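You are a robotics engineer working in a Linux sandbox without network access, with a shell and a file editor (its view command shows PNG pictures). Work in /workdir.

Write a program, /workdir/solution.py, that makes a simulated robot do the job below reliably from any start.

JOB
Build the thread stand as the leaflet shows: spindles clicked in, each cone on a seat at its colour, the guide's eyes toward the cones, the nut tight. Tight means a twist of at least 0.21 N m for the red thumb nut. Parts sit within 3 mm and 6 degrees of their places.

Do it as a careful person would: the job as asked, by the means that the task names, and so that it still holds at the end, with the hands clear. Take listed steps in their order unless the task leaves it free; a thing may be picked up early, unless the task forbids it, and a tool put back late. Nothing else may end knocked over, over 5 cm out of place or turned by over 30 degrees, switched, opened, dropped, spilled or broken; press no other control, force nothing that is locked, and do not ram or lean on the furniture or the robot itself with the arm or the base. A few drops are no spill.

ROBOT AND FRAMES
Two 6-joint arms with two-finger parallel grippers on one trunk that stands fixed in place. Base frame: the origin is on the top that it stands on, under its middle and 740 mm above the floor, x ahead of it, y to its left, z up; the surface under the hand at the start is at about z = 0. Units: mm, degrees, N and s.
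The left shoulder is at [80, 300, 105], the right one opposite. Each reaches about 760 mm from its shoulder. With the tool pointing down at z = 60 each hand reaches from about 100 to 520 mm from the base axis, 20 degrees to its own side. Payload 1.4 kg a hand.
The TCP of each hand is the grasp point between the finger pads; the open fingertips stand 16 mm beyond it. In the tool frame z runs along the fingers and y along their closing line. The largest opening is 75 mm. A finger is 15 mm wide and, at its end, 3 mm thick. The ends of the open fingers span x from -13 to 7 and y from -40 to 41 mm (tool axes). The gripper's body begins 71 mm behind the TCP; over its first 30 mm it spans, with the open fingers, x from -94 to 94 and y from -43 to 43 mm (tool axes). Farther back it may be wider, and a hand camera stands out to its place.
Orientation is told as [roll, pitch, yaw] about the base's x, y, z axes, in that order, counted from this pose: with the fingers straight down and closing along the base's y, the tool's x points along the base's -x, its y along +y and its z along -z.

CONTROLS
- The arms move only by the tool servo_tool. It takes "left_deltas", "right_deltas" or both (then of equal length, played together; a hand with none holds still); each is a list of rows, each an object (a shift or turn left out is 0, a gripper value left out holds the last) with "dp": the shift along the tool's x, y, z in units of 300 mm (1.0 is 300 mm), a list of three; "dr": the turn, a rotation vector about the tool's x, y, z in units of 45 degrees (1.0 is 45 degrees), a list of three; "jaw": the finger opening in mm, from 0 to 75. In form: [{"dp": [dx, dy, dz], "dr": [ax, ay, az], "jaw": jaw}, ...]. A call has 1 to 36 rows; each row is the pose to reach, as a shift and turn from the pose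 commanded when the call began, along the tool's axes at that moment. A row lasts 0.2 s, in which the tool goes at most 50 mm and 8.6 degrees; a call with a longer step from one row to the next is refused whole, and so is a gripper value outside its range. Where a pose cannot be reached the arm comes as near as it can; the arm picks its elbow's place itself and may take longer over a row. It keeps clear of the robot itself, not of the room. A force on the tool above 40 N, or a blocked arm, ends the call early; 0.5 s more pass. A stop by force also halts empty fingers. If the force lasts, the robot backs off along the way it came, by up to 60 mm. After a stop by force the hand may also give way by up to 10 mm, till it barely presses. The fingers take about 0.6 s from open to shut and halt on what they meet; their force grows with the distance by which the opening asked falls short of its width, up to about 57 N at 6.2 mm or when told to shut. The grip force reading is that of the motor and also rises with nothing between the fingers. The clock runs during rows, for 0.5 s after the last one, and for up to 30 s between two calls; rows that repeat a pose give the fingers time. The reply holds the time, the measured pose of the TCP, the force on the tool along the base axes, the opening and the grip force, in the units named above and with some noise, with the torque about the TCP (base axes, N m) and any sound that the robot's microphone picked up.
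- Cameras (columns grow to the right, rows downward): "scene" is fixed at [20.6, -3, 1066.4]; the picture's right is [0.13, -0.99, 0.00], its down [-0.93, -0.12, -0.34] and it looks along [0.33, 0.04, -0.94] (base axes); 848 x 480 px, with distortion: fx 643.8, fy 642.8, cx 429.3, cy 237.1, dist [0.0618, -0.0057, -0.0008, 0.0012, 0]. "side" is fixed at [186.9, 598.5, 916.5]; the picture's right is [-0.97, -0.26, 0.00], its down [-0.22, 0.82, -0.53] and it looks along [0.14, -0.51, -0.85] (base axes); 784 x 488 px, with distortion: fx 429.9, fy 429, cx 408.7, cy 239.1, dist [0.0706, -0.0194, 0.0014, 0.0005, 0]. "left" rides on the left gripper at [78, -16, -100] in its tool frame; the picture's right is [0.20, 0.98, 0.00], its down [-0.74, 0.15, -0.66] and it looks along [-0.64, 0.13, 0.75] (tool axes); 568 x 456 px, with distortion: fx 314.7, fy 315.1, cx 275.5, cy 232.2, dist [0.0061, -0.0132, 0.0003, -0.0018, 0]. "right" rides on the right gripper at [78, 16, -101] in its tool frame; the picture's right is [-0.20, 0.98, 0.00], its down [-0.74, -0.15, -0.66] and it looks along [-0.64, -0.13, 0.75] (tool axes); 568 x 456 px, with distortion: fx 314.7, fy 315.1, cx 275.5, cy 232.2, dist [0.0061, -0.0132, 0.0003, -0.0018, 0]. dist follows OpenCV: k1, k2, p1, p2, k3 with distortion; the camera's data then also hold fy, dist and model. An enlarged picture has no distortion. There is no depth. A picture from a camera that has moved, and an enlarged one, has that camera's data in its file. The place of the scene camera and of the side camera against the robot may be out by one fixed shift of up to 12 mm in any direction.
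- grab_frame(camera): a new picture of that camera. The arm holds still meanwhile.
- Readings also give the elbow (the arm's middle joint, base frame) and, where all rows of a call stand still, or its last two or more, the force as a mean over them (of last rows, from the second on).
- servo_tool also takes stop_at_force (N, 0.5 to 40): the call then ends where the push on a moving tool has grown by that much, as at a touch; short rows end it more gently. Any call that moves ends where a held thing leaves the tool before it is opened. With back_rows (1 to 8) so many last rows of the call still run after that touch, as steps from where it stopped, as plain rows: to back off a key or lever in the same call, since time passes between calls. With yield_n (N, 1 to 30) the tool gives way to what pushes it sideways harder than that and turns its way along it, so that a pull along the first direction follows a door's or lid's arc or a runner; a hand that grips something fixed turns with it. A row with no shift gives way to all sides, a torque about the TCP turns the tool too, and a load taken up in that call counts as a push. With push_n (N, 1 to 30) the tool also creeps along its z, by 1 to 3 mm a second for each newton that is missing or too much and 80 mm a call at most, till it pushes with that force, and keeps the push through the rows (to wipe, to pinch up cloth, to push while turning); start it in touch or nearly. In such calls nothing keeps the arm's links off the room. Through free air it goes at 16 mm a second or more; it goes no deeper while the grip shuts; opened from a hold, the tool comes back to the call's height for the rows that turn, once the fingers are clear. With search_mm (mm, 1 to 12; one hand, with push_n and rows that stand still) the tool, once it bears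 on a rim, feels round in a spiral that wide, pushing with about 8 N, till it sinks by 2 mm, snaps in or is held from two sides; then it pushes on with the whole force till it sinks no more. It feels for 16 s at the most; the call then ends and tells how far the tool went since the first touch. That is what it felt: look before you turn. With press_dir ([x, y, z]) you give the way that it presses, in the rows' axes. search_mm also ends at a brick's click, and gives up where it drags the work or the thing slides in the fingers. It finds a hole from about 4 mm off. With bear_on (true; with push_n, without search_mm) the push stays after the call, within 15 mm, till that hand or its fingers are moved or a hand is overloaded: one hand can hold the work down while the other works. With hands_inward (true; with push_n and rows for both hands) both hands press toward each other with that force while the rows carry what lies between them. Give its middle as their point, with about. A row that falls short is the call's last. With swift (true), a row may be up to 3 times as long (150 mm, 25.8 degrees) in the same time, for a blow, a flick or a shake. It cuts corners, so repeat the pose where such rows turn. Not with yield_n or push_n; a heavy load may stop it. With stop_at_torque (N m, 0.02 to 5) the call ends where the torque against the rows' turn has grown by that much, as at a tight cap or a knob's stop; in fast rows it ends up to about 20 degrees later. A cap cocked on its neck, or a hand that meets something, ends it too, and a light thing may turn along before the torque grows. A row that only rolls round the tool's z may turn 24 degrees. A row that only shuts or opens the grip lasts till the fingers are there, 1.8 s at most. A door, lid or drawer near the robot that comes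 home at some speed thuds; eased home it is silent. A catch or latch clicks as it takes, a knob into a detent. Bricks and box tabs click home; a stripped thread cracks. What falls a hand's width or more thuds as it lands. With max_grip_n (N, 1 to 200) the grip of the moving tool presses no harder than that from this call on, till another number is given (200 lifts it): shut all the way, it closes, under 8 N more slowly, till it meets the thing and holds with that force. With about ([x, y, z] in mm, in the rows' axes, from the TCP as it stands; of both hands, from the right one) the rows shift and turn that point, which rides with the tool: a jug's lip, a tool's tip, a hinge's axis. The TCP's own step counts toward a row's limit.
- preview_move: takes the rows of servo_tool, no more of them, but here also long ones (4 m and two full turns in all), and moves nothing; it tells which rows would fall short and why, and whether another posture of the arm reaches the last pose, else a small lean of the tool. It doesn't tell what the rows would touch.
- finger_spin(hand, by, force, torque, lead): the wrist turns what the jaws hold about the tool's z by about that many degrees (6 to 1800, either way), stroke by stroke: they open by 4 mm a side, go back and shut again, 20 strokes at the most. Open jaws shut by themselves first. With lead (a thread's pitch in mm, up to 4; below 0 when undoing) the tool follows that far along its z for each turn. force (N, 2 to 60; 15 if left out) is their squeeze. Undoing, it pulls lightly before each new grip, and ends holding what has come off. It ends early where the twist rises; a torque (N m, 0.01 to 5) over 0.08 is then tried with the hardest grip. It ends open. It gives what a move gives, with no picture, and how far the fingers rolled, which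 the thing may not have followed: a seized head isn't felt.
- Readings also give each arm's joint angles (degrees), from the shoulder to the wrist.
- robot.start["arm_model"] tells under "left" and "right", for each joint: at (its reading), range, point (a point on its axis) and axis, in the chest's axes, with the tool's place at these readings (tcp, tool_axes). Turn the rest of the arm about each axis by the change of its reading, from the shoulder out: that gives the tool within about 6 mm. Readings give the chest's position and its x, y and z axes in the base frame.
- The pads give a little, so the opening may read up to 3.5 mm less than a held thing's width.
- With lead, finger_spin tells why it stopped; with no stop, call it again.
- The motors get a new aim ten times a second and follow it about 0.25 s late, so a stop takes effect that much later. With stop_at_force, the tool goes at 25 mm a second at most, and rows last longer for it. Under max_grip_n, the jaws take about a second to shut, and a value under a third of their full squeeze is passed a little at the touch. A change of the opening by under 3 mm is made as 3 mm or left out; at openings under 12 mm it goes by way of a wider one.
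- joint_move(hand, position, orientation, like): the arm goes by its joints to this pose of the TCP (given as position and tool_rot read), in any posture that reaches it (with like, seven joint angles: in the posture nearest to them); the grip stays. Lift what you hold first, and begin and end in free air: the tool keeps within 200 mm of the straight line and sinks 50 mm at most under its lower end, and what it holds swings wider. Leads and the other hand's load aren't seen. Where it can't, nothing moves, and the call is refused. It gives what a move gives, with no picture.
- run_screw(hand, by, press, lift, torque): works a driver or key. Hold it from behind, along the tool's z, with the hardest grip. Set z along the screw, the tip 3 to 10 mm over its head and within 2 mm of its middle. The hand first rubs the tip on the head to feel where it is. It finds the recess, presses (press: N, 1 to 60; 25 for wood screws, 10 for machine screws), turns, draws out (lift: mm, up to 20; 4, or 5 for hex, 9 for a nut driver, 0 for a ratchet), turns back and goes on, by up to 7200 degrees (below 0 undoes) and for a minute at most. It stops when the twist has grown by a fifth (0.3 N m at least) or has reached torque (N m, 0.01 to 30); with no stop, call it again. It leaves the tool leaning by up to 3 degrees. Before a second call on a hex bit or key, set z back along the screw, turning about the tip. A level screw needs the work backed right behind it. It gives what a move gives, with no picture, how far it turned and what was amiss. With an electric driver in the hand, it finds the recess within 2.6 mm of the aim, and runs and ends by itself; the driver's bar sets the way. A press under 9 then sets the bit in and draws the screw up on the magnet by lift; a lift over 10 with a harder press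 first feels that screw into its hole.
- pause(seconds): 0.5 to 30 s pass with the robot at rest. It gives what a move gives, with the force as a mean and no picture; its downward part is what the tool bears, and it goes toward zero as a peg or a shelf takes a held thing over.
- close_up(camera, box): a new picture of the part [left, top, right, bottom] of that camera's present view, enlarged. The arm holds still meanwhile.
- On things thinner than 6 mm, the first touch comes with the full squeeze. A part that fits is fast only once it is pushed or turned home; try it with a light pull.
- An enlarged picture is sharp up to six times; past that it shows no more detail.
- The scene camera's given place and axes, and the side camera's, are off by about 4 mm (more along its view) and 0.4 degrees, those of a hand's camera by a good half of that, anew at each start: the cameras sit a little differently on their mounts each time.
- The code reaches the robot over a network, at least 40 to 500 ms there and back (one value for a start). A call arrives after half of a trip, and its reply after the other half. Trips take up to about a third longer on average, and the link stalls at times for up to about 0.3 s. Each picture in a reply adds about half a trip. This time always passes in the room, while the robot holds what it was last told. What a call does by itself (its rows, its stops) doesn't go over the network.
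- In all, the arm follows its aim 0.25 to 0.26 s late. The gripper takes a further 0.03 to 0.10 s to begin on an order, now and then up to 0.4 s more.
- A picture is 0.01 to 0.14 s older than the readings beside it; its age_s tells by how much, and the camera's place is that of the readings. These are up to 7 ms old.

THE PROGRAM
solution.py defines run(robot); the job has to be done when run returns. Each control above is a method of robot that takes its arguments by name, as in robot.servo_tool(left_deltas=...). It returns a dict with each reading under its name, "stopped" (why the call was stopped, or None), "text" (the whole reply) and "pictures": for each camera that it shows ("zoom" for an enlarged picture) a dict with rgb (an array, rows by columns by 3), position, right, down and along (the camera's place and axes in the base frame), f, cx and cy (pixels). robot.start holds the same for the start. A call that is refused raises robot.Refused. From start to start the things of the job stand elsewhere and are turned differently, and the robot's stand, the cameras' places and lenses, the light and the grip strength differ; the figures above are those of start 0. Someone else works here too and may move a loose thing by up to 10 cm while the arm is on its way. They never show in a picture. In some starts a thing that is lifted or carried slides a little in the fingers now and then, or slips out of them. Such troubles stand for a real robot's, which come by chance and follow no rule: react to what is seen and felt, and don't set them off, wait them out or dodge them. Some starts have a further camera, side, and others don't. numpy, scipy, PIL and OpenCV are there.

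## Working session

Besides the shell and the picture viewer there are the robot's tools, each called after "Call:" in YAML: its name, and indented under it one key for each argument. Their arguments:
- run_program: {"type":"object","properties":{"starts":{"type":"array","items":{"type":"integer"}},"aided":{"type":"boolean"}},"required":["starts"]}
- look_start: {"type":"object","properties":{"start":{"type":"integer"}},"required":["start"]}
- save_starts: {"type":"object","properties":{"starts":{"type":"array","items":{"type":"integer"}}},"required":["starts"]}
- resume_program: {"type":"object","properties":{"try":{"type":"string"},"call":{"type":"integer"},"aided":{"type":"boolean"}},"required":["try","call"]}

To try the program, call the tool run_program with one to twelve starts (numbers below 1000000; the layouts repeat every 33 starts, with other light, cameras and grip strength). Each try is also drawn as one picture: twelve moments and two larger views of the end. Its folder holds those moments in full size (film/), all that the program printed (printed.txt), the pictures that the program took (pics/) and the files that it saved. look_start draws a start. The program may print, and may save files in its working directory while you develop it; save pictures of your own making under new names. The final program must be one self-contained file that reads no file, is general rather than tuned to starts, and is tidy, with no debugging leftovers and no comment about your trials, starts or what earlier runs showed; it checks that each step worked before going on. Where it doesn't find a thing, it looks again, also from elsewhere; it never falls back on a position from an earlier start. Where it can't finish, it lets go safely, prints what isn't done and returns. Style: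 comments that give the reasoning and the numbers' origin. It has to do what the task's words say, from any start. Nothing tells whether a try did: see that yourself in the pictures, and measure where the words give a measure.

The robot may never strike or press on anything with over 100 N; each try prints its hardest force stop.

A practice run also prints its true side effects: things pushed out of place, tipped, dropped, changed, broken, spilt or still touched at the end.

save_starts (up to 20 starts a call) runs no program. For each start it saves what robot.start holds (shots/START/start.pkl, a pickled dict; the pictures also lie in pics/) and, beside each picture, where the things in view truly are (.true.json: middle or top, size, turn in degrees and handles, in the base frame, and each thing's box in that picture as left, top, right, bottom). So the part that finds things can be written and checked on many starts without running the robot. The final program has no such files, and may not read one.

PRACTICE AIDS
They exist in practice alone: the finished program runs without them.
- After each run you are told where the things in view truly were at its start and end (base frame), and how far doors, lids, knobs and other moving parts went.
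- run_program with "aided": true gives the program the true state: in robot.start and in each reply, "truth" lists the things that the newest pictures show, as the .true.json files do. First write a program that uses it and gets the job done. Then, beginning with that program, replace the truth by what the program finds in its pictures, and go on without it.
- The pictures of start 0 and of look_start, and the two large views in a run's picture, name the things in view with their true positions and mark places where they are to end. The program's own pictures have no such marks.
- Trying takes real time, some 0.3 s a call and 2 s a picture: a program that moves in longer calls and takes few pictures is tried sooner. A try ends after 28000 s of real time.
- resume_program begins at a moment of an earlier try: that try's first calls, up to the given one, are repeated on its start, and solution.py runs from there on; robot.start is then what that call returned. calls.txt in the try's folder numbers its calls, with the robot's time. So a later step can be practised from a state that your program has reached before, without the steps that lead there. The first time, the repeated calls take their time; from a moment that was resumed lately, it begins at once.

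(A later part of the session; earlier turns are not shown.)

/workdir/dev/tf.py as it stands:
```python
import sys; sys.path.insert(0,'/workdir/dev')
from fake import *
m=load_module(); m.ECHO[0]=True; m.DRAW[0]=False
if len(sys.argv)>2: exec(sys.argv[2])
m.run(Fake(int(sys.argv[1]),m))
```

```bash
cd /workdir; grep -n "note(\|checkpoint(" src/*.py | cut -c1-200; grep -l -i "crack" runs/*/notes.txt; python3 -c "import pyflakes" ; python3 -c "import pycodestyle"; cat src/10_geometry.py; sed -n '75,300p' src/30_vision.py
```

```text
src/55_finding.py:157:                note("candidate", [thing], float(colour), float(edges))
src/55_finding.py:200:            note("rack end", float(score))
src/55_finding.py:244:    note("marks", np.array(gaps).round(2).tolist())
src/60_calibrate.py:23:    note("base sighting", view.camera.name, [view], [seen], twist_between(base.T, seen.T))
src/60_calibrate.py:112:                note("model", arm.name, arm.q / DEG, fit_model(sightings, base, guess)[-1])
src/70_handling.py:83:    note("inspect", [view], [seen], twist_between(part.T, seen.T), twist_between(seen.T, supposed @ inv(view.camera.T) @ seen.T), evidence)
src/70_handling.py:98:    note("offered", [view], [seen], twist_between(part.T, seen.T))
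src/70_handling.py:125:    note("at grip", twist_between(T, arm.tcp()))
src/70_handling.py:127:    note("shut", arm.gape(), arm.reading("gripper_force"), twist_between(T, arm.tcp()))
src/70_handling.py:145:    note("lifted", arm.gape(), arm.reading("contact_force"))
src/70_handling.py:219:    note("work", views, [part, seen], twist_between(tool @ arm.in_hand, part.T), twist_between(target.T, seen.T))
src/80_fitting.py:37:        note("lined up", twist_between(T @ arm.in_hand, arm.held.T))
src/80_fitting.py:47:        note("enter", off - UP * rim, arm.reading("contact_force"))
src/80_fitting.py:74:        note("lower", offset(arm, goal), arm.reading("contact_force"))
src/80_fitting.py:78:    note("down", twist_between(goal, arm.held.T), arm.reading("contact_force"))
src/80_fitting.py:91:                note("press", force, twist_between(goal, arm.held.T), arm.reading("contact_force"))
src/80_fitting.py:116:    note("hyp", [home, raised], float(raised.T[2, 3] - goal[2, 3]))
src/80_fitting.py:117:    note("measure", [view], [seen, target], twist_between(goal, seen.T))
src/85_nut.py:40:    note("nut", [view], [seen_nut, seen_bar], apply(inv(seen_bar.T), seen_nut.T[:3, 3]) - 12 * UP)
src/85_nut.py:63:        note("strokes", self.arm.name, self.low, self.high, self.arm.joints_for(self.tool(self.high)) / DEG)
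src/85_nut.py:84:        note("swing", self.heading(), jaw, float(twist[2]), self.arm.reading("wrist_torque"), self.arm.reading("contact_force"),
src/85_nut.py:153:    note("PLAN turn bar", degrees, sorted(round(cost, 1) for cost, _ in options.values())[:3])
src/88_mending.py:32:        note("likely", [match], float(edges))
src/88_mending.py:77:    note("examined", ways)
src/88_mending.py:78:    note("best", views, [best])
src/88_mending.py:101:    note("REFOUND", views[:4], [found], twist_between(thing.T, found.T)[3:])
src/88_mending.py:153:            note("TROUBLE", trouble, traceback.format_exc()[-600:])
src/90_job.py:33:        note("found", len(views), things)
src/90_job.py:76:        note("PLAN stage nut", cost, better, spot if spot is None else spot[:2, 3])
src/90_job.py:91:        note("PLAN relay", part.name, best.cost, cost, [move.arm.name for move in first.moves], spot if spot is None else spot[:2, 3])
src/90_job.py:97:    note("PLAN", part.name, best.cost, [(move.arm.name, move.grip.width, round(np.arccos(-move.grip.pose[2, 2]) / DEG)) for move in best.moves])
src/90_job.py:131:        checkpoint(cell, part.name)
import collections
import contextlib
import functools
import itertools

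import cv2
import numpy as np
from scipy.linalg import block_diag
from scipy.optimize import least_squares, linear_sum_assignment
from scipy.spatial import ConvexHull
from scipy.spatial.transform import Rotation

# ----------------------------------------------------------------------------------------------
# Geometry. Poses are 4 x 4 matrices, lengths are mm, and angles are radians unless told.
# ----------------------------------------------------------------------------------------------
DEG = np.pi / 180
UP = np.array([0.0, 0.0, 1.0])


class Trouble(Exception):
    """A step did not work; the caller may look again and retry."""


class Stopped(Trouble):
    """A move ended early."""


class Lost(Trouble):
    """A thing is not where it was seen last, or it has left the fingers."""

    def __init__(self, thing, what):
        super().__init__(f"the {thing.name} {what}")
        thing.lost = True


def unit(v):
    v = np.asarray(v, float)
    return v / np.maximum(np.linalg.norm(v, axis=-1, keepdims=True), 1e-12)


def shift(x, y=None, z=None):
    T = np.eye(4)
    T[:3, 3] = x if y is None else (x, y, z)
    return T


def turn(axis, angle):
    """Turn about axis 0, 1 or 2; an array of angles gives an array of poses."""
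    angle = np.asarray(angle, float)
    T = np.zeros(angle.shape + (4, 4))
    i, j = (axis + 1) % 3, (axis + 2) % 3
    T[..., axis, axis] = T[..., 3, 3] = 1
    T[..., i, i] = T[..., j, j] = np.cos(angle)
    T[..., j, i] = np.sin(angle)
    T[..., i, j] = -np.sin(angle)
    return T


def pose(rotvec, place=(0, 0, 0)):
    T = shift(place)
    T[:3, :3] = Rotation.from_rotvec(rotvec).as_matrix()
    return T


def level(x, y, z=0.0, yaw=0.0):
    return shift(x, y, z) @ turn(2, yaw)


ROUND = turn(2, np.arange(24) * 15 * DEG)
SQUARE = turn(2, np.arange(4) * np.pi / 2)
KEYED = np.eye(4)[None]


def inv(T):
    return np.linalg.inv(T)


def apply(T, points):
    """Points moved by a pose, or by each of many poses."""
    place = T[..., :3, 3] if T.ndim == 2 else T[..., None, :3, 3]
    return np.asarray(points, float) @ np.swapaxes(T[..., :3, :3], -1, -2) + place


def nudged(T, twist):
    """T turned about its own origin by twist[:3] and shifted by twist[3:], in world axes."""
    return pose(twist[:3], T[:3, 3] + twist[3:]) @ shift(-T[:3, 3]) @ T


def twist_between(A, B):
    """The twist for which nudged(A, twist) is B."""
    R = B[..., :3, :3] @ np.swapaxes(A[..., :3, :3], -1, -2)
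    return np.concatenate([Rotation.from_matrix(R).as_rotvec(), B[..., :3, 3] - A[..., :3, 3]], -1)


def yaw_of(T):
    return np.arctan2(T[1, 0], T[0, 0])


def lean_of(T):
    return np.arccos(np.clip(T[2, 2], -1, 1))


def wrap(angle):
    return (angle + np.pi) % (2 * np.pi) - np.pi


def swing(a, b):
    """The least turn, as a rotation vector, that brings direction a onto direction b."""
    axis = np.cross(unit(a), unit(b))
    return unit(axis) * np.arctan2(np.linalg.norm(axis), unit(a) @ unit(b))


def spread(T, turns, shifts):
    """Covariance of a pose, from its deviations about (degrees) and along (mm) the axes of T."""
    R = np.kron(np.eye(2), T[:3, :3])
    return R @ np.diag(np.r_[np.multiply(turns, DEG), shifts] ** 2) @ R.T


class Solid:
    """A convex solid: it hides edges from a camera and keeps the hands away."""

    def __init__(self, corners):
        hull = ConvexHull(corners)
        self.corners = hull.points[hull.vertices]
        self.facets = hull.points[hull.simplices]
        self.planes = np.unique(hull.equations.round(4), axis=0)
        self.middle = (self.corners.min(0) + self.corners.max(0)) / 2
        self.radius = np.linalg.norm(self.corners - self.middle, axis=1).max()

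    def gap(self, points):
        return (points @ self.planes[:, :3].T + self.planes[:, 3]).max(-1)

    def hides(self, points, eye, grow):
        """Which points have the solid, grown by some mm, between them and the eye."""
        start = points @ self.planes[:, :3].T + self.planes[:, 3] - grow
        rate = (eye - points) @ self.planes[:, :3].T
        cross = -start / np.where(np.abs(rate) < 1e-9, 1e-9, rate)
        enter = np.where(rate < -1e-9, cross, 0).max(1)
        leave = np.where(rate >= -1e-9, cross, 1).min(1)
        return np.maximum(enter, 0) < np.minimum(leave, 1)

    def skin(self, step):
        """Points all over the surface, about one step apart."""
        points = [self.corners]
        for facet in self.facets:
            n = int(2 * np.linalg.norm(facet - np.roll(facet, 1, 0), axis=1).max() / step) + 1
            shares = [(i, j, n - i - j) for i in range(n + 1) for j in range(n + 1 - i)]
            points.append(np.array(shares) / n @ facet)
        points = np.vstack(points)
        return points[np.unique(np.round(points / step), axis=0, return_index=True)[1]]


def box(xs, ys, zs):
    return Solid(list(itertools.product(xs, ys, zs)))


def drum(*rings):
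    """A convex solid round the z axis, from (radius, z) rings."""
    angles = np.arange(20) * np.pi / 10
    return Solid([(r * np.cos(a), r * np.sin(a), z) for r, z in rings for a in angles])
        """The thing's visible edge samples: points, pixels, outward normals and inner colours."""
        rows = thing.shape.edges(apply(inv(thing.T), self.camera.T[:3, 3]))
        if not whole:
            rows = rows[self.sees(apply(thing.T, rows[:, :3]), [o for o in others if o is not thing])]
        points = apply(thing.T, rows[:, :3])
        pixels = self.project(points)
        along, outward = (self.project(apply(thing.T, rows[:, :3] + 0.2 * rows[:, k:k + 3])) - pixels
                          for k in (3, 6))
        normals = unit(along)[:, ::-1] * (-1, 1)
        breadth = (normals * outward).sum(1) / (0.2 * self.scale(thing.middle()))
        # A face that is seen edge-on does not show its colour.
        keep = whole | (np.abs(breadth) > 0.18) | ~rows[:, 9:].any(1)
        return points[keep], pixels[keep], (normals * np.sign(breadth + 1e-9)[:, None])[keep], rows[keep, 9:]

    def find_edges(self, pixels, normals, colours, reach):
        """For each sample, how many pixels outward its edge lies; NaN where there is none."""
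        steps = np.arange(-reach - 1, reach + 1.01, 0.5)
        rays = pixels[:, None] + normals[:, None] * steps[:, None]
        sideways = (normals[:, ::-1] * (-1, 1))[:, None]
        profile = sum(self.sample(rays + sideways * k) for k in (-1.5, 0, 1.5)) / 3
        fall = profile[:, :-2] - profile[:, 2:]
        strength = np.where(colours.any(1)[:, None], np.einsum("nsc,nc->ns", fall, colours),
                            np.linalg.norm(fall, axis=2) / 3 ** 0.5)
        before, here, after = strength[:, :-2], strength[:, 1:-1], strength[:, 2:]
        steps = steps[2:-2]
        # 2.5 grey levels to the pixel stand clear of the cameras' grain.
        merit = ((here >= after) & (here > before) & (here > 2.5)) * np.sqrt(np.abs(here))
        merit = merit * np.exp(-(steps / reach) ** 2)
        pick = np.arange(len(pixels)), merit.argmax(1)
        bend = np.minimum(before[pick] - 2 * here[pick] + after[pick], -1e-6)
        offset = steps[pick[1]] + 0.25 * (before[pick] - after[pick]) / bend
        return np.where(merit[pick] > 0, offset, np.nan)

    def edge_maps(self, slack):
        """For eight directions: is there such an edge within slack pixels (0 to 1)?"""
        if slack not in self.maps:
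            smooth = cv2.GaussianBlur(self.image, (0, 0), 1.0)
            gx, gy = (cv2.Sobel(smooth, cv2.CV_32F, i, 1 - i) / 8 for i in (1, 0))
            total = np.sqrt((gx * gx + gy * gy).mean(2)) + 1e-6
            disc = cv2.getStructuringElement(cv2.MORPH_ELLIPSE, (2 * slack + 1,) * 2)
            maps = []
            for a in np.arange(8) * np.pi / 8:
                across = np.sqrt(((gx * float(np.cos(a)) + gy * float(np.sin(a))) ** 2).mean(2))
                found = (across / total) ** 8 * across ** 2 / (across ** 2 + 2.5 ** 2)
                maps.append(cv2.GaussianBlur(cv2.dilate(found, disc), (0, 0), 0.5 + slack / 2))
            self.maps[slack] = np.array(maps, np.float16)
        return self.maps[slack]


def hidden(points, eye, things):
    """Which points lie behind one of the things, with 1.5 mm to spare round their outlines."""
    result = np.zeros(len(points), bool)
    rays = unit(eye - points)
    for thing in things:
        offset = thing.middle() - eye
        near = np.flatnonzero(~result & (offset @ offset - (rays @ offset) ** 2 < (thing.size() / 2 + 3) ** 2))
        if len(near):
            # The rays start a little off the points, so that a thing does not hide what stands on it.
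            back = inv(thing.T)
            result[near] = (thing.shape.hides(apply(back, points[near] + 6 * rays[near]), apply(back, eye), 1.5)
                            | (thing.shape.gap(apply(back, points[near] + 2 * rays[near])) < -0.5))
    return result


def sweep(views, thing, turns, reach, step, others=(), axes=np.eye(3)[:2]):
    """Moves a thing to the best of many poses: each of the turns (poses in the thing's frame),
    shifted by up to reach along the axes. Returns the share of its outline that found edges."""
    ticks = np.arange(-(reach // step), reach // step + 1) * step
    shifts = np.array(list(itertools.product(ticks, repeat=len(axes)))) @ np.asarray(axes)
    best = (-1.0, thing.T)
    for T in [thing.T @ change for change in turns]:
        total, count = np.zeros(len(shifts)), 0
        for view in views:
            points, _, normals, _ = view.outline(thing.at(T), [o for o in others if o is not thing])
            keep = slice(None, None, len(points) // 120 + 1)
            points, normals = points[keep], normals[keep]
            if len(points) < 10:
                continue
            maps = view.edge_maps(int(np.ceil(0.5 * step * view.scale(points.mean(0)))))
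            bins = np.round(np.arctan2(normals[:, 1], normals[:, 0]) / np.pi * 8).astype(int) % 8
            pixels = view.project(points + shifts[:, None])
            u, v = np.moveaxis(np.clip(pixels + 0.5, 0, view.lens.size - 1).astype(int), -1, 0)
            total += np.where(view.lens.holds(pixels), maps[bins, v, u], 0.25).sum(1, float)
            count += len(points)
        # Where the edges leave a choice, as along a bar, the smaller shift wins.
        scores = total / max(count, 1) - 0.02 * (shifts ** 2).sum(1) / reach ** 2
        if scores.max() > best[0]:
            best = (scores.max(), shift(shifts[scores.argmax()]) @ T)
    thing.T = best[1]
    return best[0]


def home_in(views, thing, reach, others):
    """Sweeps a thing that lies on the table by up to reach mm, and a long one through as much
    of a turn at its ends. The bar's long edges fit anywhere along it, so that way is tried farther."""
    angles = np.arange(-3, 4) * 0.5 * reach / thing.size() if thing.size() > 90 else [0]
    sweep(views, thing, inv(thing.T) @ [nudged(thing.T, np.r_[UP * angle, 0, 0, 0]) for angle in angles],
          reach, max(reach / 6, 1), others)
    if thing.shape is BAR:
        sweep(views, thing, KEYED, 8 * reach, 2, others, [unit(thing.T[:3, 0] * (1, 1, 0))])


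def across_sight(view, point):
    """Two directions square to the line of sight."""
    ray = unit(point - view.camera.T[:3, 3])
    first = unit(np.cross(view.camera.T[:3, 1], ray))
    return np.array([first, np.cross(ray, first)])


def align(views, things, point, reach, others):
    """Finds each thing in each picture by itself, then shifts things and cameras to agree."""
    free = [t for t in (*things, *(view.camera for view in views)) if t.cov is not None]
    H, g = block_diag(*(inv(t.cov[3:, 3:]) for t in free)), np.zeros(3 * len(free))
    for view, thing in itertools.product(views, things):
        trial, across = thing.at(thing.T), across_sight(view, point)
        rest = [t for t in (*things, *others) if t is not thing]
        normals = view.outline(thing, rest)[2]
        if len(normals) > 25 and sweep([view], trial, KEYED, reach, 0.7, rest, across) > 0.4:
            # A sweep is good to half a mm, but edges tell nothing of a shift along them.
            weight = 2 * normals.T @ normals / len(normals) / 0.5 ** 2
            J = np.hstack([across * ((t is thing) - (t is view.camera)) for t in free])
            H += J.T @ weight @ J
            g += J.T @ weight @ across @ (trial.T - thing.T)[:3, 3]
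    for t, step in zip(free, np.linalg.solve(H, g).reshape(-1, 3)):
        t.T = shift(step) @ t.T


def fit(views, things, reach=2.5, others=(), priors=None):
    """Moves the things and cameras that have a covariance till the edges agree.

    reach is how far off (mm) they may be at first. priors gives the poses that the covariances
    refer to, where these differ from the present ones. Each thing is told how many of its samples
    are showing, how many of these are seen on an edge, and that share, its support. All that may
    move get a posterior."""
    free = [t for t in dict.fromkeys([*things, *(v.camera for v in views)]) if t.cov is not None]
    slot = {t: slice(6 * i, 6 * i + 6) for i, t in enumerate(free)}
    prior = {t: (priors or {}).get(t, t.T) for t in free}
    size = 6 * len(free) + len(views)
    bloom = np.zeros(len(views))  # a camera's blur widens bright things by a part of a pixel
    for share in (1, 0.7, 0.45, 0.3, 0.15, 0):
        matches = []
        for k, view in enumerate(views):
            for thing in things:
                points, pixels, normals, colours = view.outline(thing, [*things, *others])
                if len(points):
                    scale = view.scale(points.mean(0))
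                    span = max(share * reach * scale, 1.5 + 0.15 * scale)
                    offsets = view.find_edges(pixels, normals, colours, span)
                    matches.append((k, thing, apply(inv(thing.T), points), normals,
                                    (pixels * normals).sum(1) + offsets, colours.sum(1), span, scale))
        for _ in range(3):
            H, g = np.zeros((size, size)), np.zeros(size)
            H[6 * len(free):, 6 * len(free):] = np.eye(len(views)) / 0.3 ** 2
            g[6 * len(free):] = bloom / 0.3 ** 2
            for t in free:
                H[slot[t], slot[t]] = inv(t.cov)
                g[slot[t]] = inv(t.cov) @ twist_between(prior[t], t.T)
            tally = {thing: np.zeros(2) for thing in things}
            for k, thing, local, normals, goal, polarity, span, scale in matches:
                view, points = views[k], apply(thing.T, local)
                miss = (view.project(points) * normals).sum(1) + bloom[k] * polarity - goal
                miss, found = np.nan_to_num(miss), np.isfinite(miss)
                tally[thing] += (found & (np.abs(miss) < 0.8 + 0.15 * scale)).sum(), len(miss)
                eye, axes = view.camera.T[:3, 3], view.camera.T[:3, :3]
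                seen = (points - eye) @ axes
                pull = np.c_[normals, -(normals * seen[:, :2]).sum(1) / seen[:, 2]] @ axes.T
                pull *= view.lens.focal[0] / seen[:, 2:]
                J = np.zeros((len(points), size))
                J[:, 6 * len(free) + k] = polarity
                for t, sign in ((thing, 1), (view.camera, -1)):
                    if t in slot:
                        J[:, slot[t]] = sign * np.c_[np.cross(points - t.T[:3, 3], pull), pull]
                # Neighbouring samples err alike, so each counts for less than its 0.2 px scatter.
                weight = found / (1 + (miss / (0.3 * span)) ** 2) ** 2 / (0.6 + 0.15 * scale) ** 2
                H += J.T @ (J * weight[:, None])
                g += J.T @ (miss * weight)
            step = -np.linalg.solve(H, g)
            for t in free:
                t.T = nudged(t.T, step[slot[t]])
            bloom += step[6 * len(free):]
    for thing in things:
        thing.seen, thing.showing = map(int, tally[thing])
        thing.support = thing.seen / max(thing.showing, 1)
    for t in free:
        t.posterior = inv(H)[slot[t], slot[t]]Traceback (most recent call last):
  File "<string>", line 1, in <module>
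    import pyflakes
ModuleNotFoundError: No module named 'pyflakes'
Traceback (most recent call last):
  File "<string>", line 1, in <module>
    import pycodestyle
ModuleNotFoundError: No module named 'pycodestyle'
```

```bash
cd /workdir; cat dev/build.py; cat dev/dryall.sh; wc -l src/*.py; cat dev/x11.py; cat dev/xlib.py | head -60
```

```text
import sys,glob
src=''.join(open(f).read() for f in sorted(glob.glob('/workdir/src/*.py')))
extra=''.join(open(f).read() for f in ['/workdir/dev/devtools.py']+sys.argv[1:])
open('/workdir/solution.py','w').write(src+extra)
#!/bin/bash
# dryall.sh starts...
cd /workdir; python3 dev/build.py dev/xlib.py dev/x11.py; cd /tmp/w
printf '%s\n' "$@" | xargs -P2 -I{} sh -c 'mkdir -p d{}; cd d{}; OMP_NUM_THREADS=1 python3 /workdir/dev/tf.py {} "exec(open(\"/workdir/dev/fakepatch.py\").read())" > dry.txt 2>&1'
for n in "$@"; do echo "$n: $(grep -E '^\[[0-9]+\] (PLAN|strokes)' d$n/dry.txt | sed -E "s/^\[[0-9]+\] PLAN //; s/(teal|pink|yellow|purple|black) cone/c/; s/spindle/sp/; s/seat/se/; s/\('(.)[a-z]*', [0-9]+, ([0-9]+)\)/\1\2/g; s/([0-9]\.[0-9])[0-9]/\1/g; s/[][]//g; s/^[0-9]+ (strokes .)[a-z]* ([0-9.]+) ([0-9.]+).*/\1 \2 \3/" | tr '\n' '|') $(grep -E '^(Trouble|fitted|Giving|calls|[A-Za-z]*Error)' d$n/dry.txt | cut -c1-90 | uniq | tr '\n' ' ')"; done
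   160 src/10_geometry.py
   218 src/20_shapes.py
   259 src/30_vision.py
    76 src/40_arm.py
   224 src/45_armclass.py
   232 src/50_cell.py
   245 src/55_finding.py
   115 src/60_calibrate.py
   303 src/65_planning.py
   228 src/70_handling.py
   174 src/80_fitting.py
   180 src/85_nut.py
   175 src/88_mending.py
   165 src/90_job.py
  2754 total
_run, _Cell, _ready = run, Cell, get_ready
def get_ready(cell):
    CELL[0] = cell; DRAW[0] = False
    cell.colours = ready(cell); DRAW[0] = type(cell.robot.r).__name__ != "Fake"; save_state(cell, 'ready'); return cell.colours
ready = _ready
def body(robot):
    try: _run(robot)
    finally: print('fitted', sum(bool(t.site) for t in CELL[0].things))
def run(robot): dev_run(robot, body)
def from_truth(t):
    shape = {'thread stand base': BASE, 'grey cone seat': SEAT, 'square mast': MAST, 'thread guide bar': BAR, 'steel spindle': SPINDLE}.get(t['name'], CONE if 'cone' in t['name'] else NUT)
    name = {BASE: 'base', SEAT: 'seat', MAST: 'mast', BAR: 'bar', SPINDLE: 'spindle', NUT: 'nut'}.get(shape, t['name'].split()[0] + ' cone')
    T = level(*t['centre'][:2], t['foot_top_z'][0], t['yaw'] * DEG)
    if shape is BAR: T = T @ shift(0, 12.7, 0)
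    return Thing(name, shape, T)
def truth_world(truth, leaflet=(566, 83, -94.5), nut=None):
    things = [from_truth(t) for t in truth if 'spindle' not in t['name']]
    things.sort(key=lambda t: t.name != 'base')
    mast = [t for t in things if t.name == 'mast'][0]; x, y = mast.T[:2, 3]
    things += [Thing('spindle', SPINDLE, level(x, y + 42 * k, 9)) for k in range(5, 0, -1)]
    things.append(Thing('rack', RACK, level(x, y + 105, 0, -90 * DEG)))
    things.append(Thing('leaflet', LEAFLET, level(*leaflet[:2], 0, leaflet[2] * DEG)))
    if nut and not [t for t in things if t.name == 'nut']: things.append(Thing('nut', NUT, level(*nut)))
    return things
def save_state(cell, name):
    idx = lambda t: None if t is None else cell.things.index(t)
    st = dict(n=SPY.n, tables=cell.tables, colours=getattr(cell, 'colours', None), things=[(t.name, t.T, t.site and (idx(t.site.target), t.site.pose, t.site.depth)) for t in cell.things],
              arms=[dict(errors=a.errors, aim=a.aim, way=a.way, mount=a.mount, in_hand=a.in_hand, hold=a.hold, held=idx(a.held)) for a in cell.arms])
    pickle.dump(st, open(f'state_{SPY.n}.pkl', 'wb')); say('STATE', name, f'clock {SPY.clock:.0f}')
def checkpoint(cell, name): save_state(cell, name)
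def shape_named(n): return CONE if 'cone' in n else dict(base=BASE, seat=SEAT, mast=MAST, bar=BAR, spindle=SPINDLE, nut=NUT, rack=RACK, rest=REST, leaflet=LEAFLET)[n]
def load_state(robot, run, n, first=None):
    st = pickle.load(open(f'/workdir/runs/{run}/state_{n}.pkl', 'rb')); first = pickle.load(open(f'/workdir/runs/{first or run}/log.pkl', 'rb'))['start']
    now = robot.start; robot.start = first; cell = CELL[0] = Cell(robot); cell.reply = now; cell.unknown = []; robot.n = n
    cell.things = [Thing(n, shape_named(n), T) for n, T, _ in st['things']]; cell.tables = st['tables']; cell.colours = st['colours']
    for t, (_, _, s) in zip(cell.things, st['things']): t.site = s and Site(cell.things[s[0]], *s[1:])
    for a, s in zip(cell.arms, st['arms']):
        a.q = solve_joints(a.foot, a.read_pose()); h = s.pop('held'); a.__dict__.update(s); a.held = None if h is None else cell.things[h]
    return cell
def named(cell, n): return [t for t in cell.things if t.name == n]
```

```bash
cd /workdir; cat src/10_geometry.py src/20_shapes.py
```

```text
import collections
import contextlib
import functools
import itertools

import cv2
import numpy as np
from scipy.linalg import block_diag
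from scipy.optimize import least_squares, linear_sum_assignment
from scipy.spatial import ConvexHull
from scipy.spatial.transform import Rotation

# ----------------------------------------------------------------------------------------------
# Geometry. Poses are 4 x 4 matrices, lengths are mm, and angles are radians unless told.
# ----------------------------------------------------------------------------------------------
DEG = np.pi / 180
UP = np.array([0.0, 0.0, 1.0])


class Trouble(Exception):
    """A step did not work; the caller may look again and retry."""


class Stopped(Trouble):
    """A move ended early."""


class Lost(Trouble):
    """A thing is not where it was seen last, or it has left the fingers."""

    def __init__(self, thing, what):
        super().__init__(f"the {thing.name} {what}")
        thing.lost = True


def unit(v):
    v = np.asarray(v, float)
    return v / np.maximum(np.linalg.norm(v, axis=-1, keepdims=True), 1e-12)


def shift(x, y=None, z=None):
    T = np.eye(4)
    T[:3, 3] = x if y is None else (x, y, z)
    return T


def turn(axis, angle):
    """Turn about axis 0, 1 or 2; an array of angles gives an array of poses."""
    angle = np.asarray(angle, float)
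    T = np.zeros(angle.shape + (4, 4))
    i, j = (axis + 1) % 3, (axis + 2) % 3
    T[..., axis, axis] = T[..., 3, 3] = 1
    T[..., i, i] = T[..., j, j] = np.cos(angle)
    T[..., j, i] = np.sin(angle)
    T[..., i, j] = -np.sin(angle)
    return T


def pose(rotvec, place=(0, 0, 0)):
    T = shift(place)
    T[:3, :3] = Rotation.from_rotvec(rotvec).as_matrix()
    return T


def level(x, y, z=0.0, yaw=0.0):
    return shift(x, y, z) @ turn(2, yaw)


ROUND = turn(2, np.arange(24) * 15 * DEG)
SQUARE = turn(2, np.arange(4) * np.pi / 2)
KEYED = np.eye(4)[None]


def inv(T):
    return np.linalg.inv(T)


def apply(T, points):
    """Points moved by a pose, or by each of many poses."""
    place = T[..., :3, 3] if T.ndim == 2 else T[..., None, :3, 3]
    return np.asarray(points, float) @ np.swapaxes(T[..., :3, :3], -1, -2) + place


def nudged(T, twist):
    """T turned about its own origin by twist[:3] and shifted by twist[3:], in world axes."""
    return pose(twist[:3], T[:3, 3] + twist[3:]) @ shift(-T[:3, 3]) @ T


def twist_between(A, B):
    """The twist for which nudged(A, twist) is B."""
    R = B[..., :3, :3] @ np.swapaxes(A[..., :3, :3], -1, -2)
    return np.concatenate([Rotation.from_matrix(R).as_rotvec(), B[..., :3, 3] - A[..., :3, 3]], -1)


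def yaw_of(T):
    return np.arctan2(T[1, 0], T[0, 0])


def lean_of(T):
    return np.arccos(np.clip(T[2, 2], -1, 1))


def wrap(angle):
    return (angle + np.pi) % (2 * np.pi) - np.pi


def swing(a, b):
    """The least turn, as a rotation vector, that brings direction a onto direction b."""
    axis = np.cross(unit(a), unit(b))
    return unit(axis) * np.arctan2(np.linalg.norm(axis), unit(a) @ unit(b))


def spread(T, turns, shifts):
    """Covariance of a pose, from its deviations about (degrees) and along (mm) the axes of T."""
    R = np.kron(np.eye(2), T[:3, :3])
    return R @ np.diag(np.r_[np.multiply(turns, DEG), shifts] ** 2) @ R.T


class Solid:
    """A convex solid: it hides edges from a camera and keeps the hands away."""

    def __init__(self, corners):
        hull = ConvexHull(corners)
        self.corners = hull.points[hull.vertices]
        self.facets = hull.points[hull.simplices]
        self.planes = np.unique(hull.equations.round(4), axis=0)
        self.middle = (self.corners.min(0) + self.corners.max(0)) / 2
        self.radius = np.linalg.norm(self.corners - self.middle, axis=1).max()

    def gap(self, points):
        return (points @ self.planes[:, :3].T + self.planes[:, 3]).max(-1)

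    def hides(self, points, eye, grow):
        """Which points have the solid, grown by some mm, between them and the eye."""
        start = points @ self.planes[:, :3].T + self.planes[:, 3] - grow
        rate = (eye - points) @ self.planes[:, :3].T
        cross = -start / np.where(np.abs(rate) < 1e-9, 1e-9, rate)
        enter = np.where(rate < -1e-9, cross, 0).max(1)
        leave = np.where(rate >= -1e-9, cross, 1).min(1)
        return np.maximum(enter, 0) < np.minimum(leave, 1)

    def skin(self, step):
        """Points all over the surface, about one step apart."""
        points = [self.corners]
        for facet in self.facets:
            n = int(2 * np.linalg.norm(facet - np.roll(facet, 1, 0), axis=1).max() / step) + 1
            shares = [(i, j, n - i - j) for i in range(n + 1) for j in range(n + 1 - i)]
            points.append(np.array(shares) / n @ facet)
        points = np.vstack(points)
        return points[np.unique(np.round(points / step), axis=0, return_index=True)[1]]


def box(xs, ys, zs):
    return Solid(list(itertools.product(xs, ys, zs)))


def drum(*rings):
    """A convex solid round the z axis, from (radius, z) rings."""
    angles = np.arange(20) * np.pi / 10
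    return Solid([(r * np.cos(a), r * np.sin(a), z) for r, z in rings for a in angles])


# ----------------------------------------------------------------------------------------------
# Shapes. An edge sample is a row of 12: point, tangent, outward direction, and the colour that
# the inner side has more of (zero where that depends on the background).
# ----------------------------------------------------------------------------------------------
ANY = (0, 0, 0)
BRIGHT = (1 / 3, 1 / 3, 1 / 3)
DARK = (-1 / 3, -1 / 3, -1 / 3)
RED = (0.6, -0.6, 0)


def line(a, b, outward, colour=ANY, step=3.0):
    a, b = np.array(a, float), np.array(b, float)
    n = max(3, int(np.linalg.norm(b - a) / step))
    points = a + (b - a) * ((np.arange(n) + 1) / (n + 1))[:, None]
    return np.hstack([points, np.tile(np.r_[unit(b - a), outward, colour], (n, 1))])


def ring(radius, z, colour=ANY, middle=(0, 0)):
    n = int(16 + 1.5 * radius)
    a = (np.arange(n) + 0.5) * 2 * np.pi / n
    out = np.c_[np.cos(a), np.sin(a), np.zeros(n)]
    return np.c_[out * radius + (*middle, z), np.cross(UP, out), out, np.tile(colour, (n, 1))]


def rectangle(hx, hy, z, colour=ANY, middle=(0, 0), step=3.0):
    corners = np.array([(-hx, -hy, 0), (hx, -hy, 0), (hx, hy, 0), (-hx, hy, 0)]) + (*middle, z)
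    sides = [(0, -1, 0), (1, 0, 0), (0, 1, 0), (-1, 0, 0)]
    return np.vstack([line(corners[i], corners[(i + 1) % 4], sides[i], colour, step)
                      for i in range(4)])


def uprights(hx, hy, z0, z1, middle=(0, 0), step=3.0):
    return np.vstack([line((middle[0] + i * hx, middle[1] + j * hy, z0),
                           (middle[0] + i * hx, middle[1] + j * hy, z1), (i, j, 0), ANY, step)
                      for i in (-1, 1) for j in (-1, 1)])


class Shape:
    """Solids, creases, and flanks: cones round z, whose outline depends on where the eye is."""

    def __init__(self, solids, creases=(), flanks=()):
        self.solids = solids
        self.creases = np.vstack([np.zeros((0, 12)), *creases])
        self.flanks = flanks
        self.corners = np.vstack([solid.corners for solid in solids])
        self.low, self.high = self.corners.min(0), self.corners.max(0)

    def edges(self, eye):
        rows = [self.creases]
        for r0, z0, r1, z1, colour in self.flanks:
            grazing = (r0 + (r1 - r0) * (eye[2] - z0) / (z1 - z0)) / max(np.hypot(*eye[:2]), 1e-6)
            if abs(grazing) < 0.9:
                for side in (-1, 1):
                    a = np.arctan2(eye[1], eye[0]) + side * np.arccos(grazing)
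                    out = np.array([np.cos(a), np.sin(a), 0])
                    rows.append(line(out * r0 + UP * z0, out * r1 + UP * z1, out, colour,
                                     min(3.0, abs(z1 - z0) / 8)))
        rows = np.vstack(rows)
        return rows[~self.hides(rows[:, :3], eye, -0.15)]

    def hides(self, points, eye, grow):
        hidden = np.zeros(len(points), bool)
        rays = unit(points - eye)
        for solid in self.solids:
            # Only rays that pass its bounding sphere need the full test.
            offset = solid.middle - eye
            near = ~hidden & (offset @ offset - (rays @ offset) ** 2 < (solid.radius + 3) ** 2)
            hidden[near] = solid.hides(points[near], eye, grow)
        return hidden

    def gap(self, points):
        return np.min([solid.gap(points) for solid in self.solids], 0)

    def skin(self):
        """Points on the surface, closer together on small solids."""
        return np.vstack([solid.skin(np.clip(solid.radius / 5, 6, 30)) for solid in self.solids])


class Assembly(Shape):
    """Shapes that are fast on each other, each with its pose."""

    def __init__(self, members):
        super().__init__([Solid(apply(T, solid.corners)) for shape, T in members for solid in shape.solids])
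        self.members = members

    def edges(self, eye):
        rows = []
        for shape, T in self.members:
            own = shape.edges(apply(inv(T), eye))
            rows.append(np.hstack([apply(T, own[:, :3]), own[:, 3:6] @ T[:3, :3].T, own[:, 6:9] @ T[:3, :3].T, own[:, 9:]]))
        rows = np.vstack(rows)
        return rows[~self.hides(rows[:, :3], eye, -0.15)]


class Thing:
    """A shape at a pose. With a covariance, a fit may move it."""

    def __init__(self, name, shape, T, cov=None):
        self.name, self.shape, self.T, self.cov = name, shape, T, cov
        self.site = None  # where it sits in the stand, once it is fitted
        self.lost = False
        self.haunts = []  # where it was taken from and where it is bound for, as it may drop in there

    def at(self, T, cov=None):
        return Thing(self.name, self.shape, T, cov)

    def middle(self):
        return apply(self.T, (self.shape.low + self.shape.high) / 2)

    def size(self):
        return np.linalg.norm(self.shape.high - self.shape.low)


# The parts' sizes were measured in enlarged pictures. Each frame has its origin in the middle of
# the part's underside and z up as the part stands in the finished stand.
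PLATE_TOP = 18.0
HOLES = [(72.0 * k, -22.0) for k in range(-2, 3)]
SOCKET, SOCKET_TOP = (0.0, 40.0), 40.0


def base_shape():
    z = PLATE_TOP
    creases = [line((-182, 60, z), (182, 60, z), (0, 1, 0), BRIGHT, 6),
               line((-182, -60, z), (-182, 60, z), (-1, 0, 0), BRIGHT, 6),
               line((182, -60, z), (182, 60, z), (1, 0, 0), BRIGHT, 6),
               rectangle(7.5, 7.5, SOCKET_TOP, DARK, SOCKET),
               rectangle(16, 16, SOCKET_TOP, ANY, SOCKET, 5)]
    for x, y in HOLES:
        creases += [ring(5.2, z, DARK, (x, y)),
                    line((x - 16, -52, z), (x + 16, -52, z), (0, 1, 0), DARK, 4),
                    line((x - 16, -59, z), (x - 16, -52, z), (-1, 0, 0), DARK),
                    line((x + 16, -59, z), (x + 16, -52, z), (1, 0, 0), DARK)]
    creases += [line((x - 20, -60, z), (x + 20, -60, z), (0, -1, 0), BRIGHT, 6)
                for x in (-108, -36, 36, 108)]
    return Shape([box((-182, 182), (-60, 60), (0, z)), box((-16, 16), (24, 56), (z, SOCKET_TOP))],
                 creases)


def mast_shape():
    tenon = [(4.6, SHOULDER), (4.6, 174.8), (3.35, 176)]
    solids = [box((-7, 7), (-7, 7), (0, SHOULDER)),
              Solid([(i * half, j * half, z) for half, z in tenon for i in (-1, 1) for j in (-1, 1)]),
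              drum((3, 176), (3, 191.5), (1.9, MAST_TOP))]
    creases = [uprights(7, 7, 0, SHOULDER, step=5), rectangle(7, 7, 0, step=1.5),
               rectangle(7, 7, SHOULDER, step=1.5), uprights(4.6, 4.6, SHOULDER, 174.8, step=2),
               *(rectangle(half, half, z, step=2) for half, z in tenon[1:]), ring(1.9, MAST_TOP)]
    return Shape(solids, creases, [(3, 177, 3, 191, ANY)])


def bar_shape():
    solids = [box((-155, 155), (-10, 10), (0, 11.6))]
    creases = [rectangle(155, 9.9, 0.2, step=5), rectangle(155, 9.9, 11.6, step=5),
               uprights(155, 9.9, 0, 12), rectangle(5.05, 5.05, 11.6, step=1.5)]
    for x, _ in HOLES:
        solids.append(box((x - 5, x + 5), (-35, -25), (7, 8)))
        creases += [ring(5.4, 8.5, BRIGHT, (x, -30)),
                    *(line((x + 0.55 * side, -11, 8.5), (x + 0.55 * side, -24, 8.5), (side, 0, 0), BRIGHT)
                      for side in (-1, 1))]
    return Shape(solids, creases)


def leaflet_shape():
    """A card of 420 x 300 mm that leans back by 30 degrees, with its prop behind it."""
    foot, top = np.array([0, 0, 6]), np.array([0, 150, 266])
    ends = np.array([(-210, 0, 0), (210, 0, 0)])
    solid = Solid([end + corner for end in ends for corner in ((0, 0, 0), foot, top, (0, 165, 0))])
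    return Shape([solid], [line(*(ends + foot), (0, -1, -2), BRIGHT, 8), line(*(ends + top), top, ANY, 8),
                           *(line(end + foot, end + top, unit(end), ANY, 8) for end in ends)])


SHOULDER, MAST_TOP = 165.0, 193.0
BASE, MAST, BAR = base_shape(), mast_shape(), bar_shape()
PIN = 11.5
SPINDLE = Shape([drum((5, 1.2), (5, 93.5), (2.5, 96)), drum((8.9, PIN), (8.9, 14), (8.4, 14.6))],
                [ring(5, 1.2), ring(8.9, PIN), ring(8.4, 14.6), ring(5, 93.5), ring(2.5, 96)],
                [(4.95, 16, 4.95, 92, ANY), (4.95, 2, 4.95, 11, ANY)])
SEAT = Shape([drum((27, 0), (27, 4)), drum((13, 4), (11.75, 28), (8.5, 34))],
             [ring(27, 0), ring(27, 4), ring(8.5, 34), ring(5.5, 34, DARK)], [(13, 6, 11.75, 28, ANY)])
CONE = Shape([drum((25.4, 0), (25, 6)), drum((24.4, 6), (19, 88)), drum((12.5, 88), (11.5, 100))],
             [ring(25.4, 0), ring(24.4, 6), ring(19, 88), ring(12.5, 88), ring(11.5, 100), ring(8.9, 100, DARK)],
             [(24.3, 8, 19.15, 86, ANY), (12.4, 89, 11.6, 99, ANY)])
NUT = Shape([drum((9, 0), (9, 4)), drum((15.15, 4), (15.15, 16))],
            [ring(9, 0, RED), ring(15.15, 4, RED), ring(15.15, 16), ring(3.35, 16)], [(9, 0, 9, 4, RED)])
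RACK = Shape([box((-130, 130), (-21, 21), (0, 20.5))],
             [rectangle(130, 21, 20.5, step=6), rectangle(130, 21, 0, step=6)])
REST = Shape([box((-115, 115), (-20, 20), (0, 8))], [rectangle(115, 20, 0, step=6)])
LEAFLET = leaflet_shape()


def finger_solids(side, opening):
    """Three slices of a finger; each row is z, its outer edges along x, and its thickness."""
    rows = [(15, -7, 6.5, 3), (-12, -32, 8, 9), (-38, -64, 9, 21), (-50, -100, 10, 30), (-72, -100, 10, 35)]
    cuts = [[(x, side * (opening / 2 + y), z) for x in xs for y in (0, thickness)]
            for z, *xs, thickness in rows]
    return [Solid(cuts[0] + cuts[1]), Solid(cuts[1] + cuts[2]), Solid(cuts[2] + cuts[3] + cuts[4])]


@functools.lru_cache(None)
def hand_shape(opening):
    """The gripper in the tool frame, as the other hand's camera shows it."""
    motor = Solid(drum((29, -88), (29, -200)).corners - (44, 0, 0))
    return Shape([*finger_solids(-1, opening), *finger_solids(1, opening), motor,
                  box((-100, 10), (-45, 45), (-90, -71)), box((-95, -70), (-30, 30), (-110, -90))])


# The camera's case in the camera's frame, its bracket in the tool's, and boxes round the column, the
# upper arm, the forearm and the wrist with its motor, each in its own frame.
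CAMERA_CASE = Shape([box((-22, 22), (-13, 13), (-26, -1))])
BRACKET = Shape([box((-20, 76), (-22, 22), (-126, -110))])
LINKS = [Shape([drum((55, 0), (55, 150))]), Shape([box((-40, 40), (-48, 48), (-40, 300))]),
         Shape([box((-40, 275), (-40, 40), (-38, 95))]), Shape([box((-35, 85), (-40, 40), (-105, 35))])]
# The robot keeps a hand out of these boxes round an arm's foot, its column and its upper link, as
# preview_move tells.
KEEP_OUT = [Shape([box((-36, 36), (-104, 104), (0, 70))]), Shape([box((-55, 55), (-34, 34), (0, 142))]),
            Shape([box((-41, 41), (-27, 27), (-35, 290))])]
```

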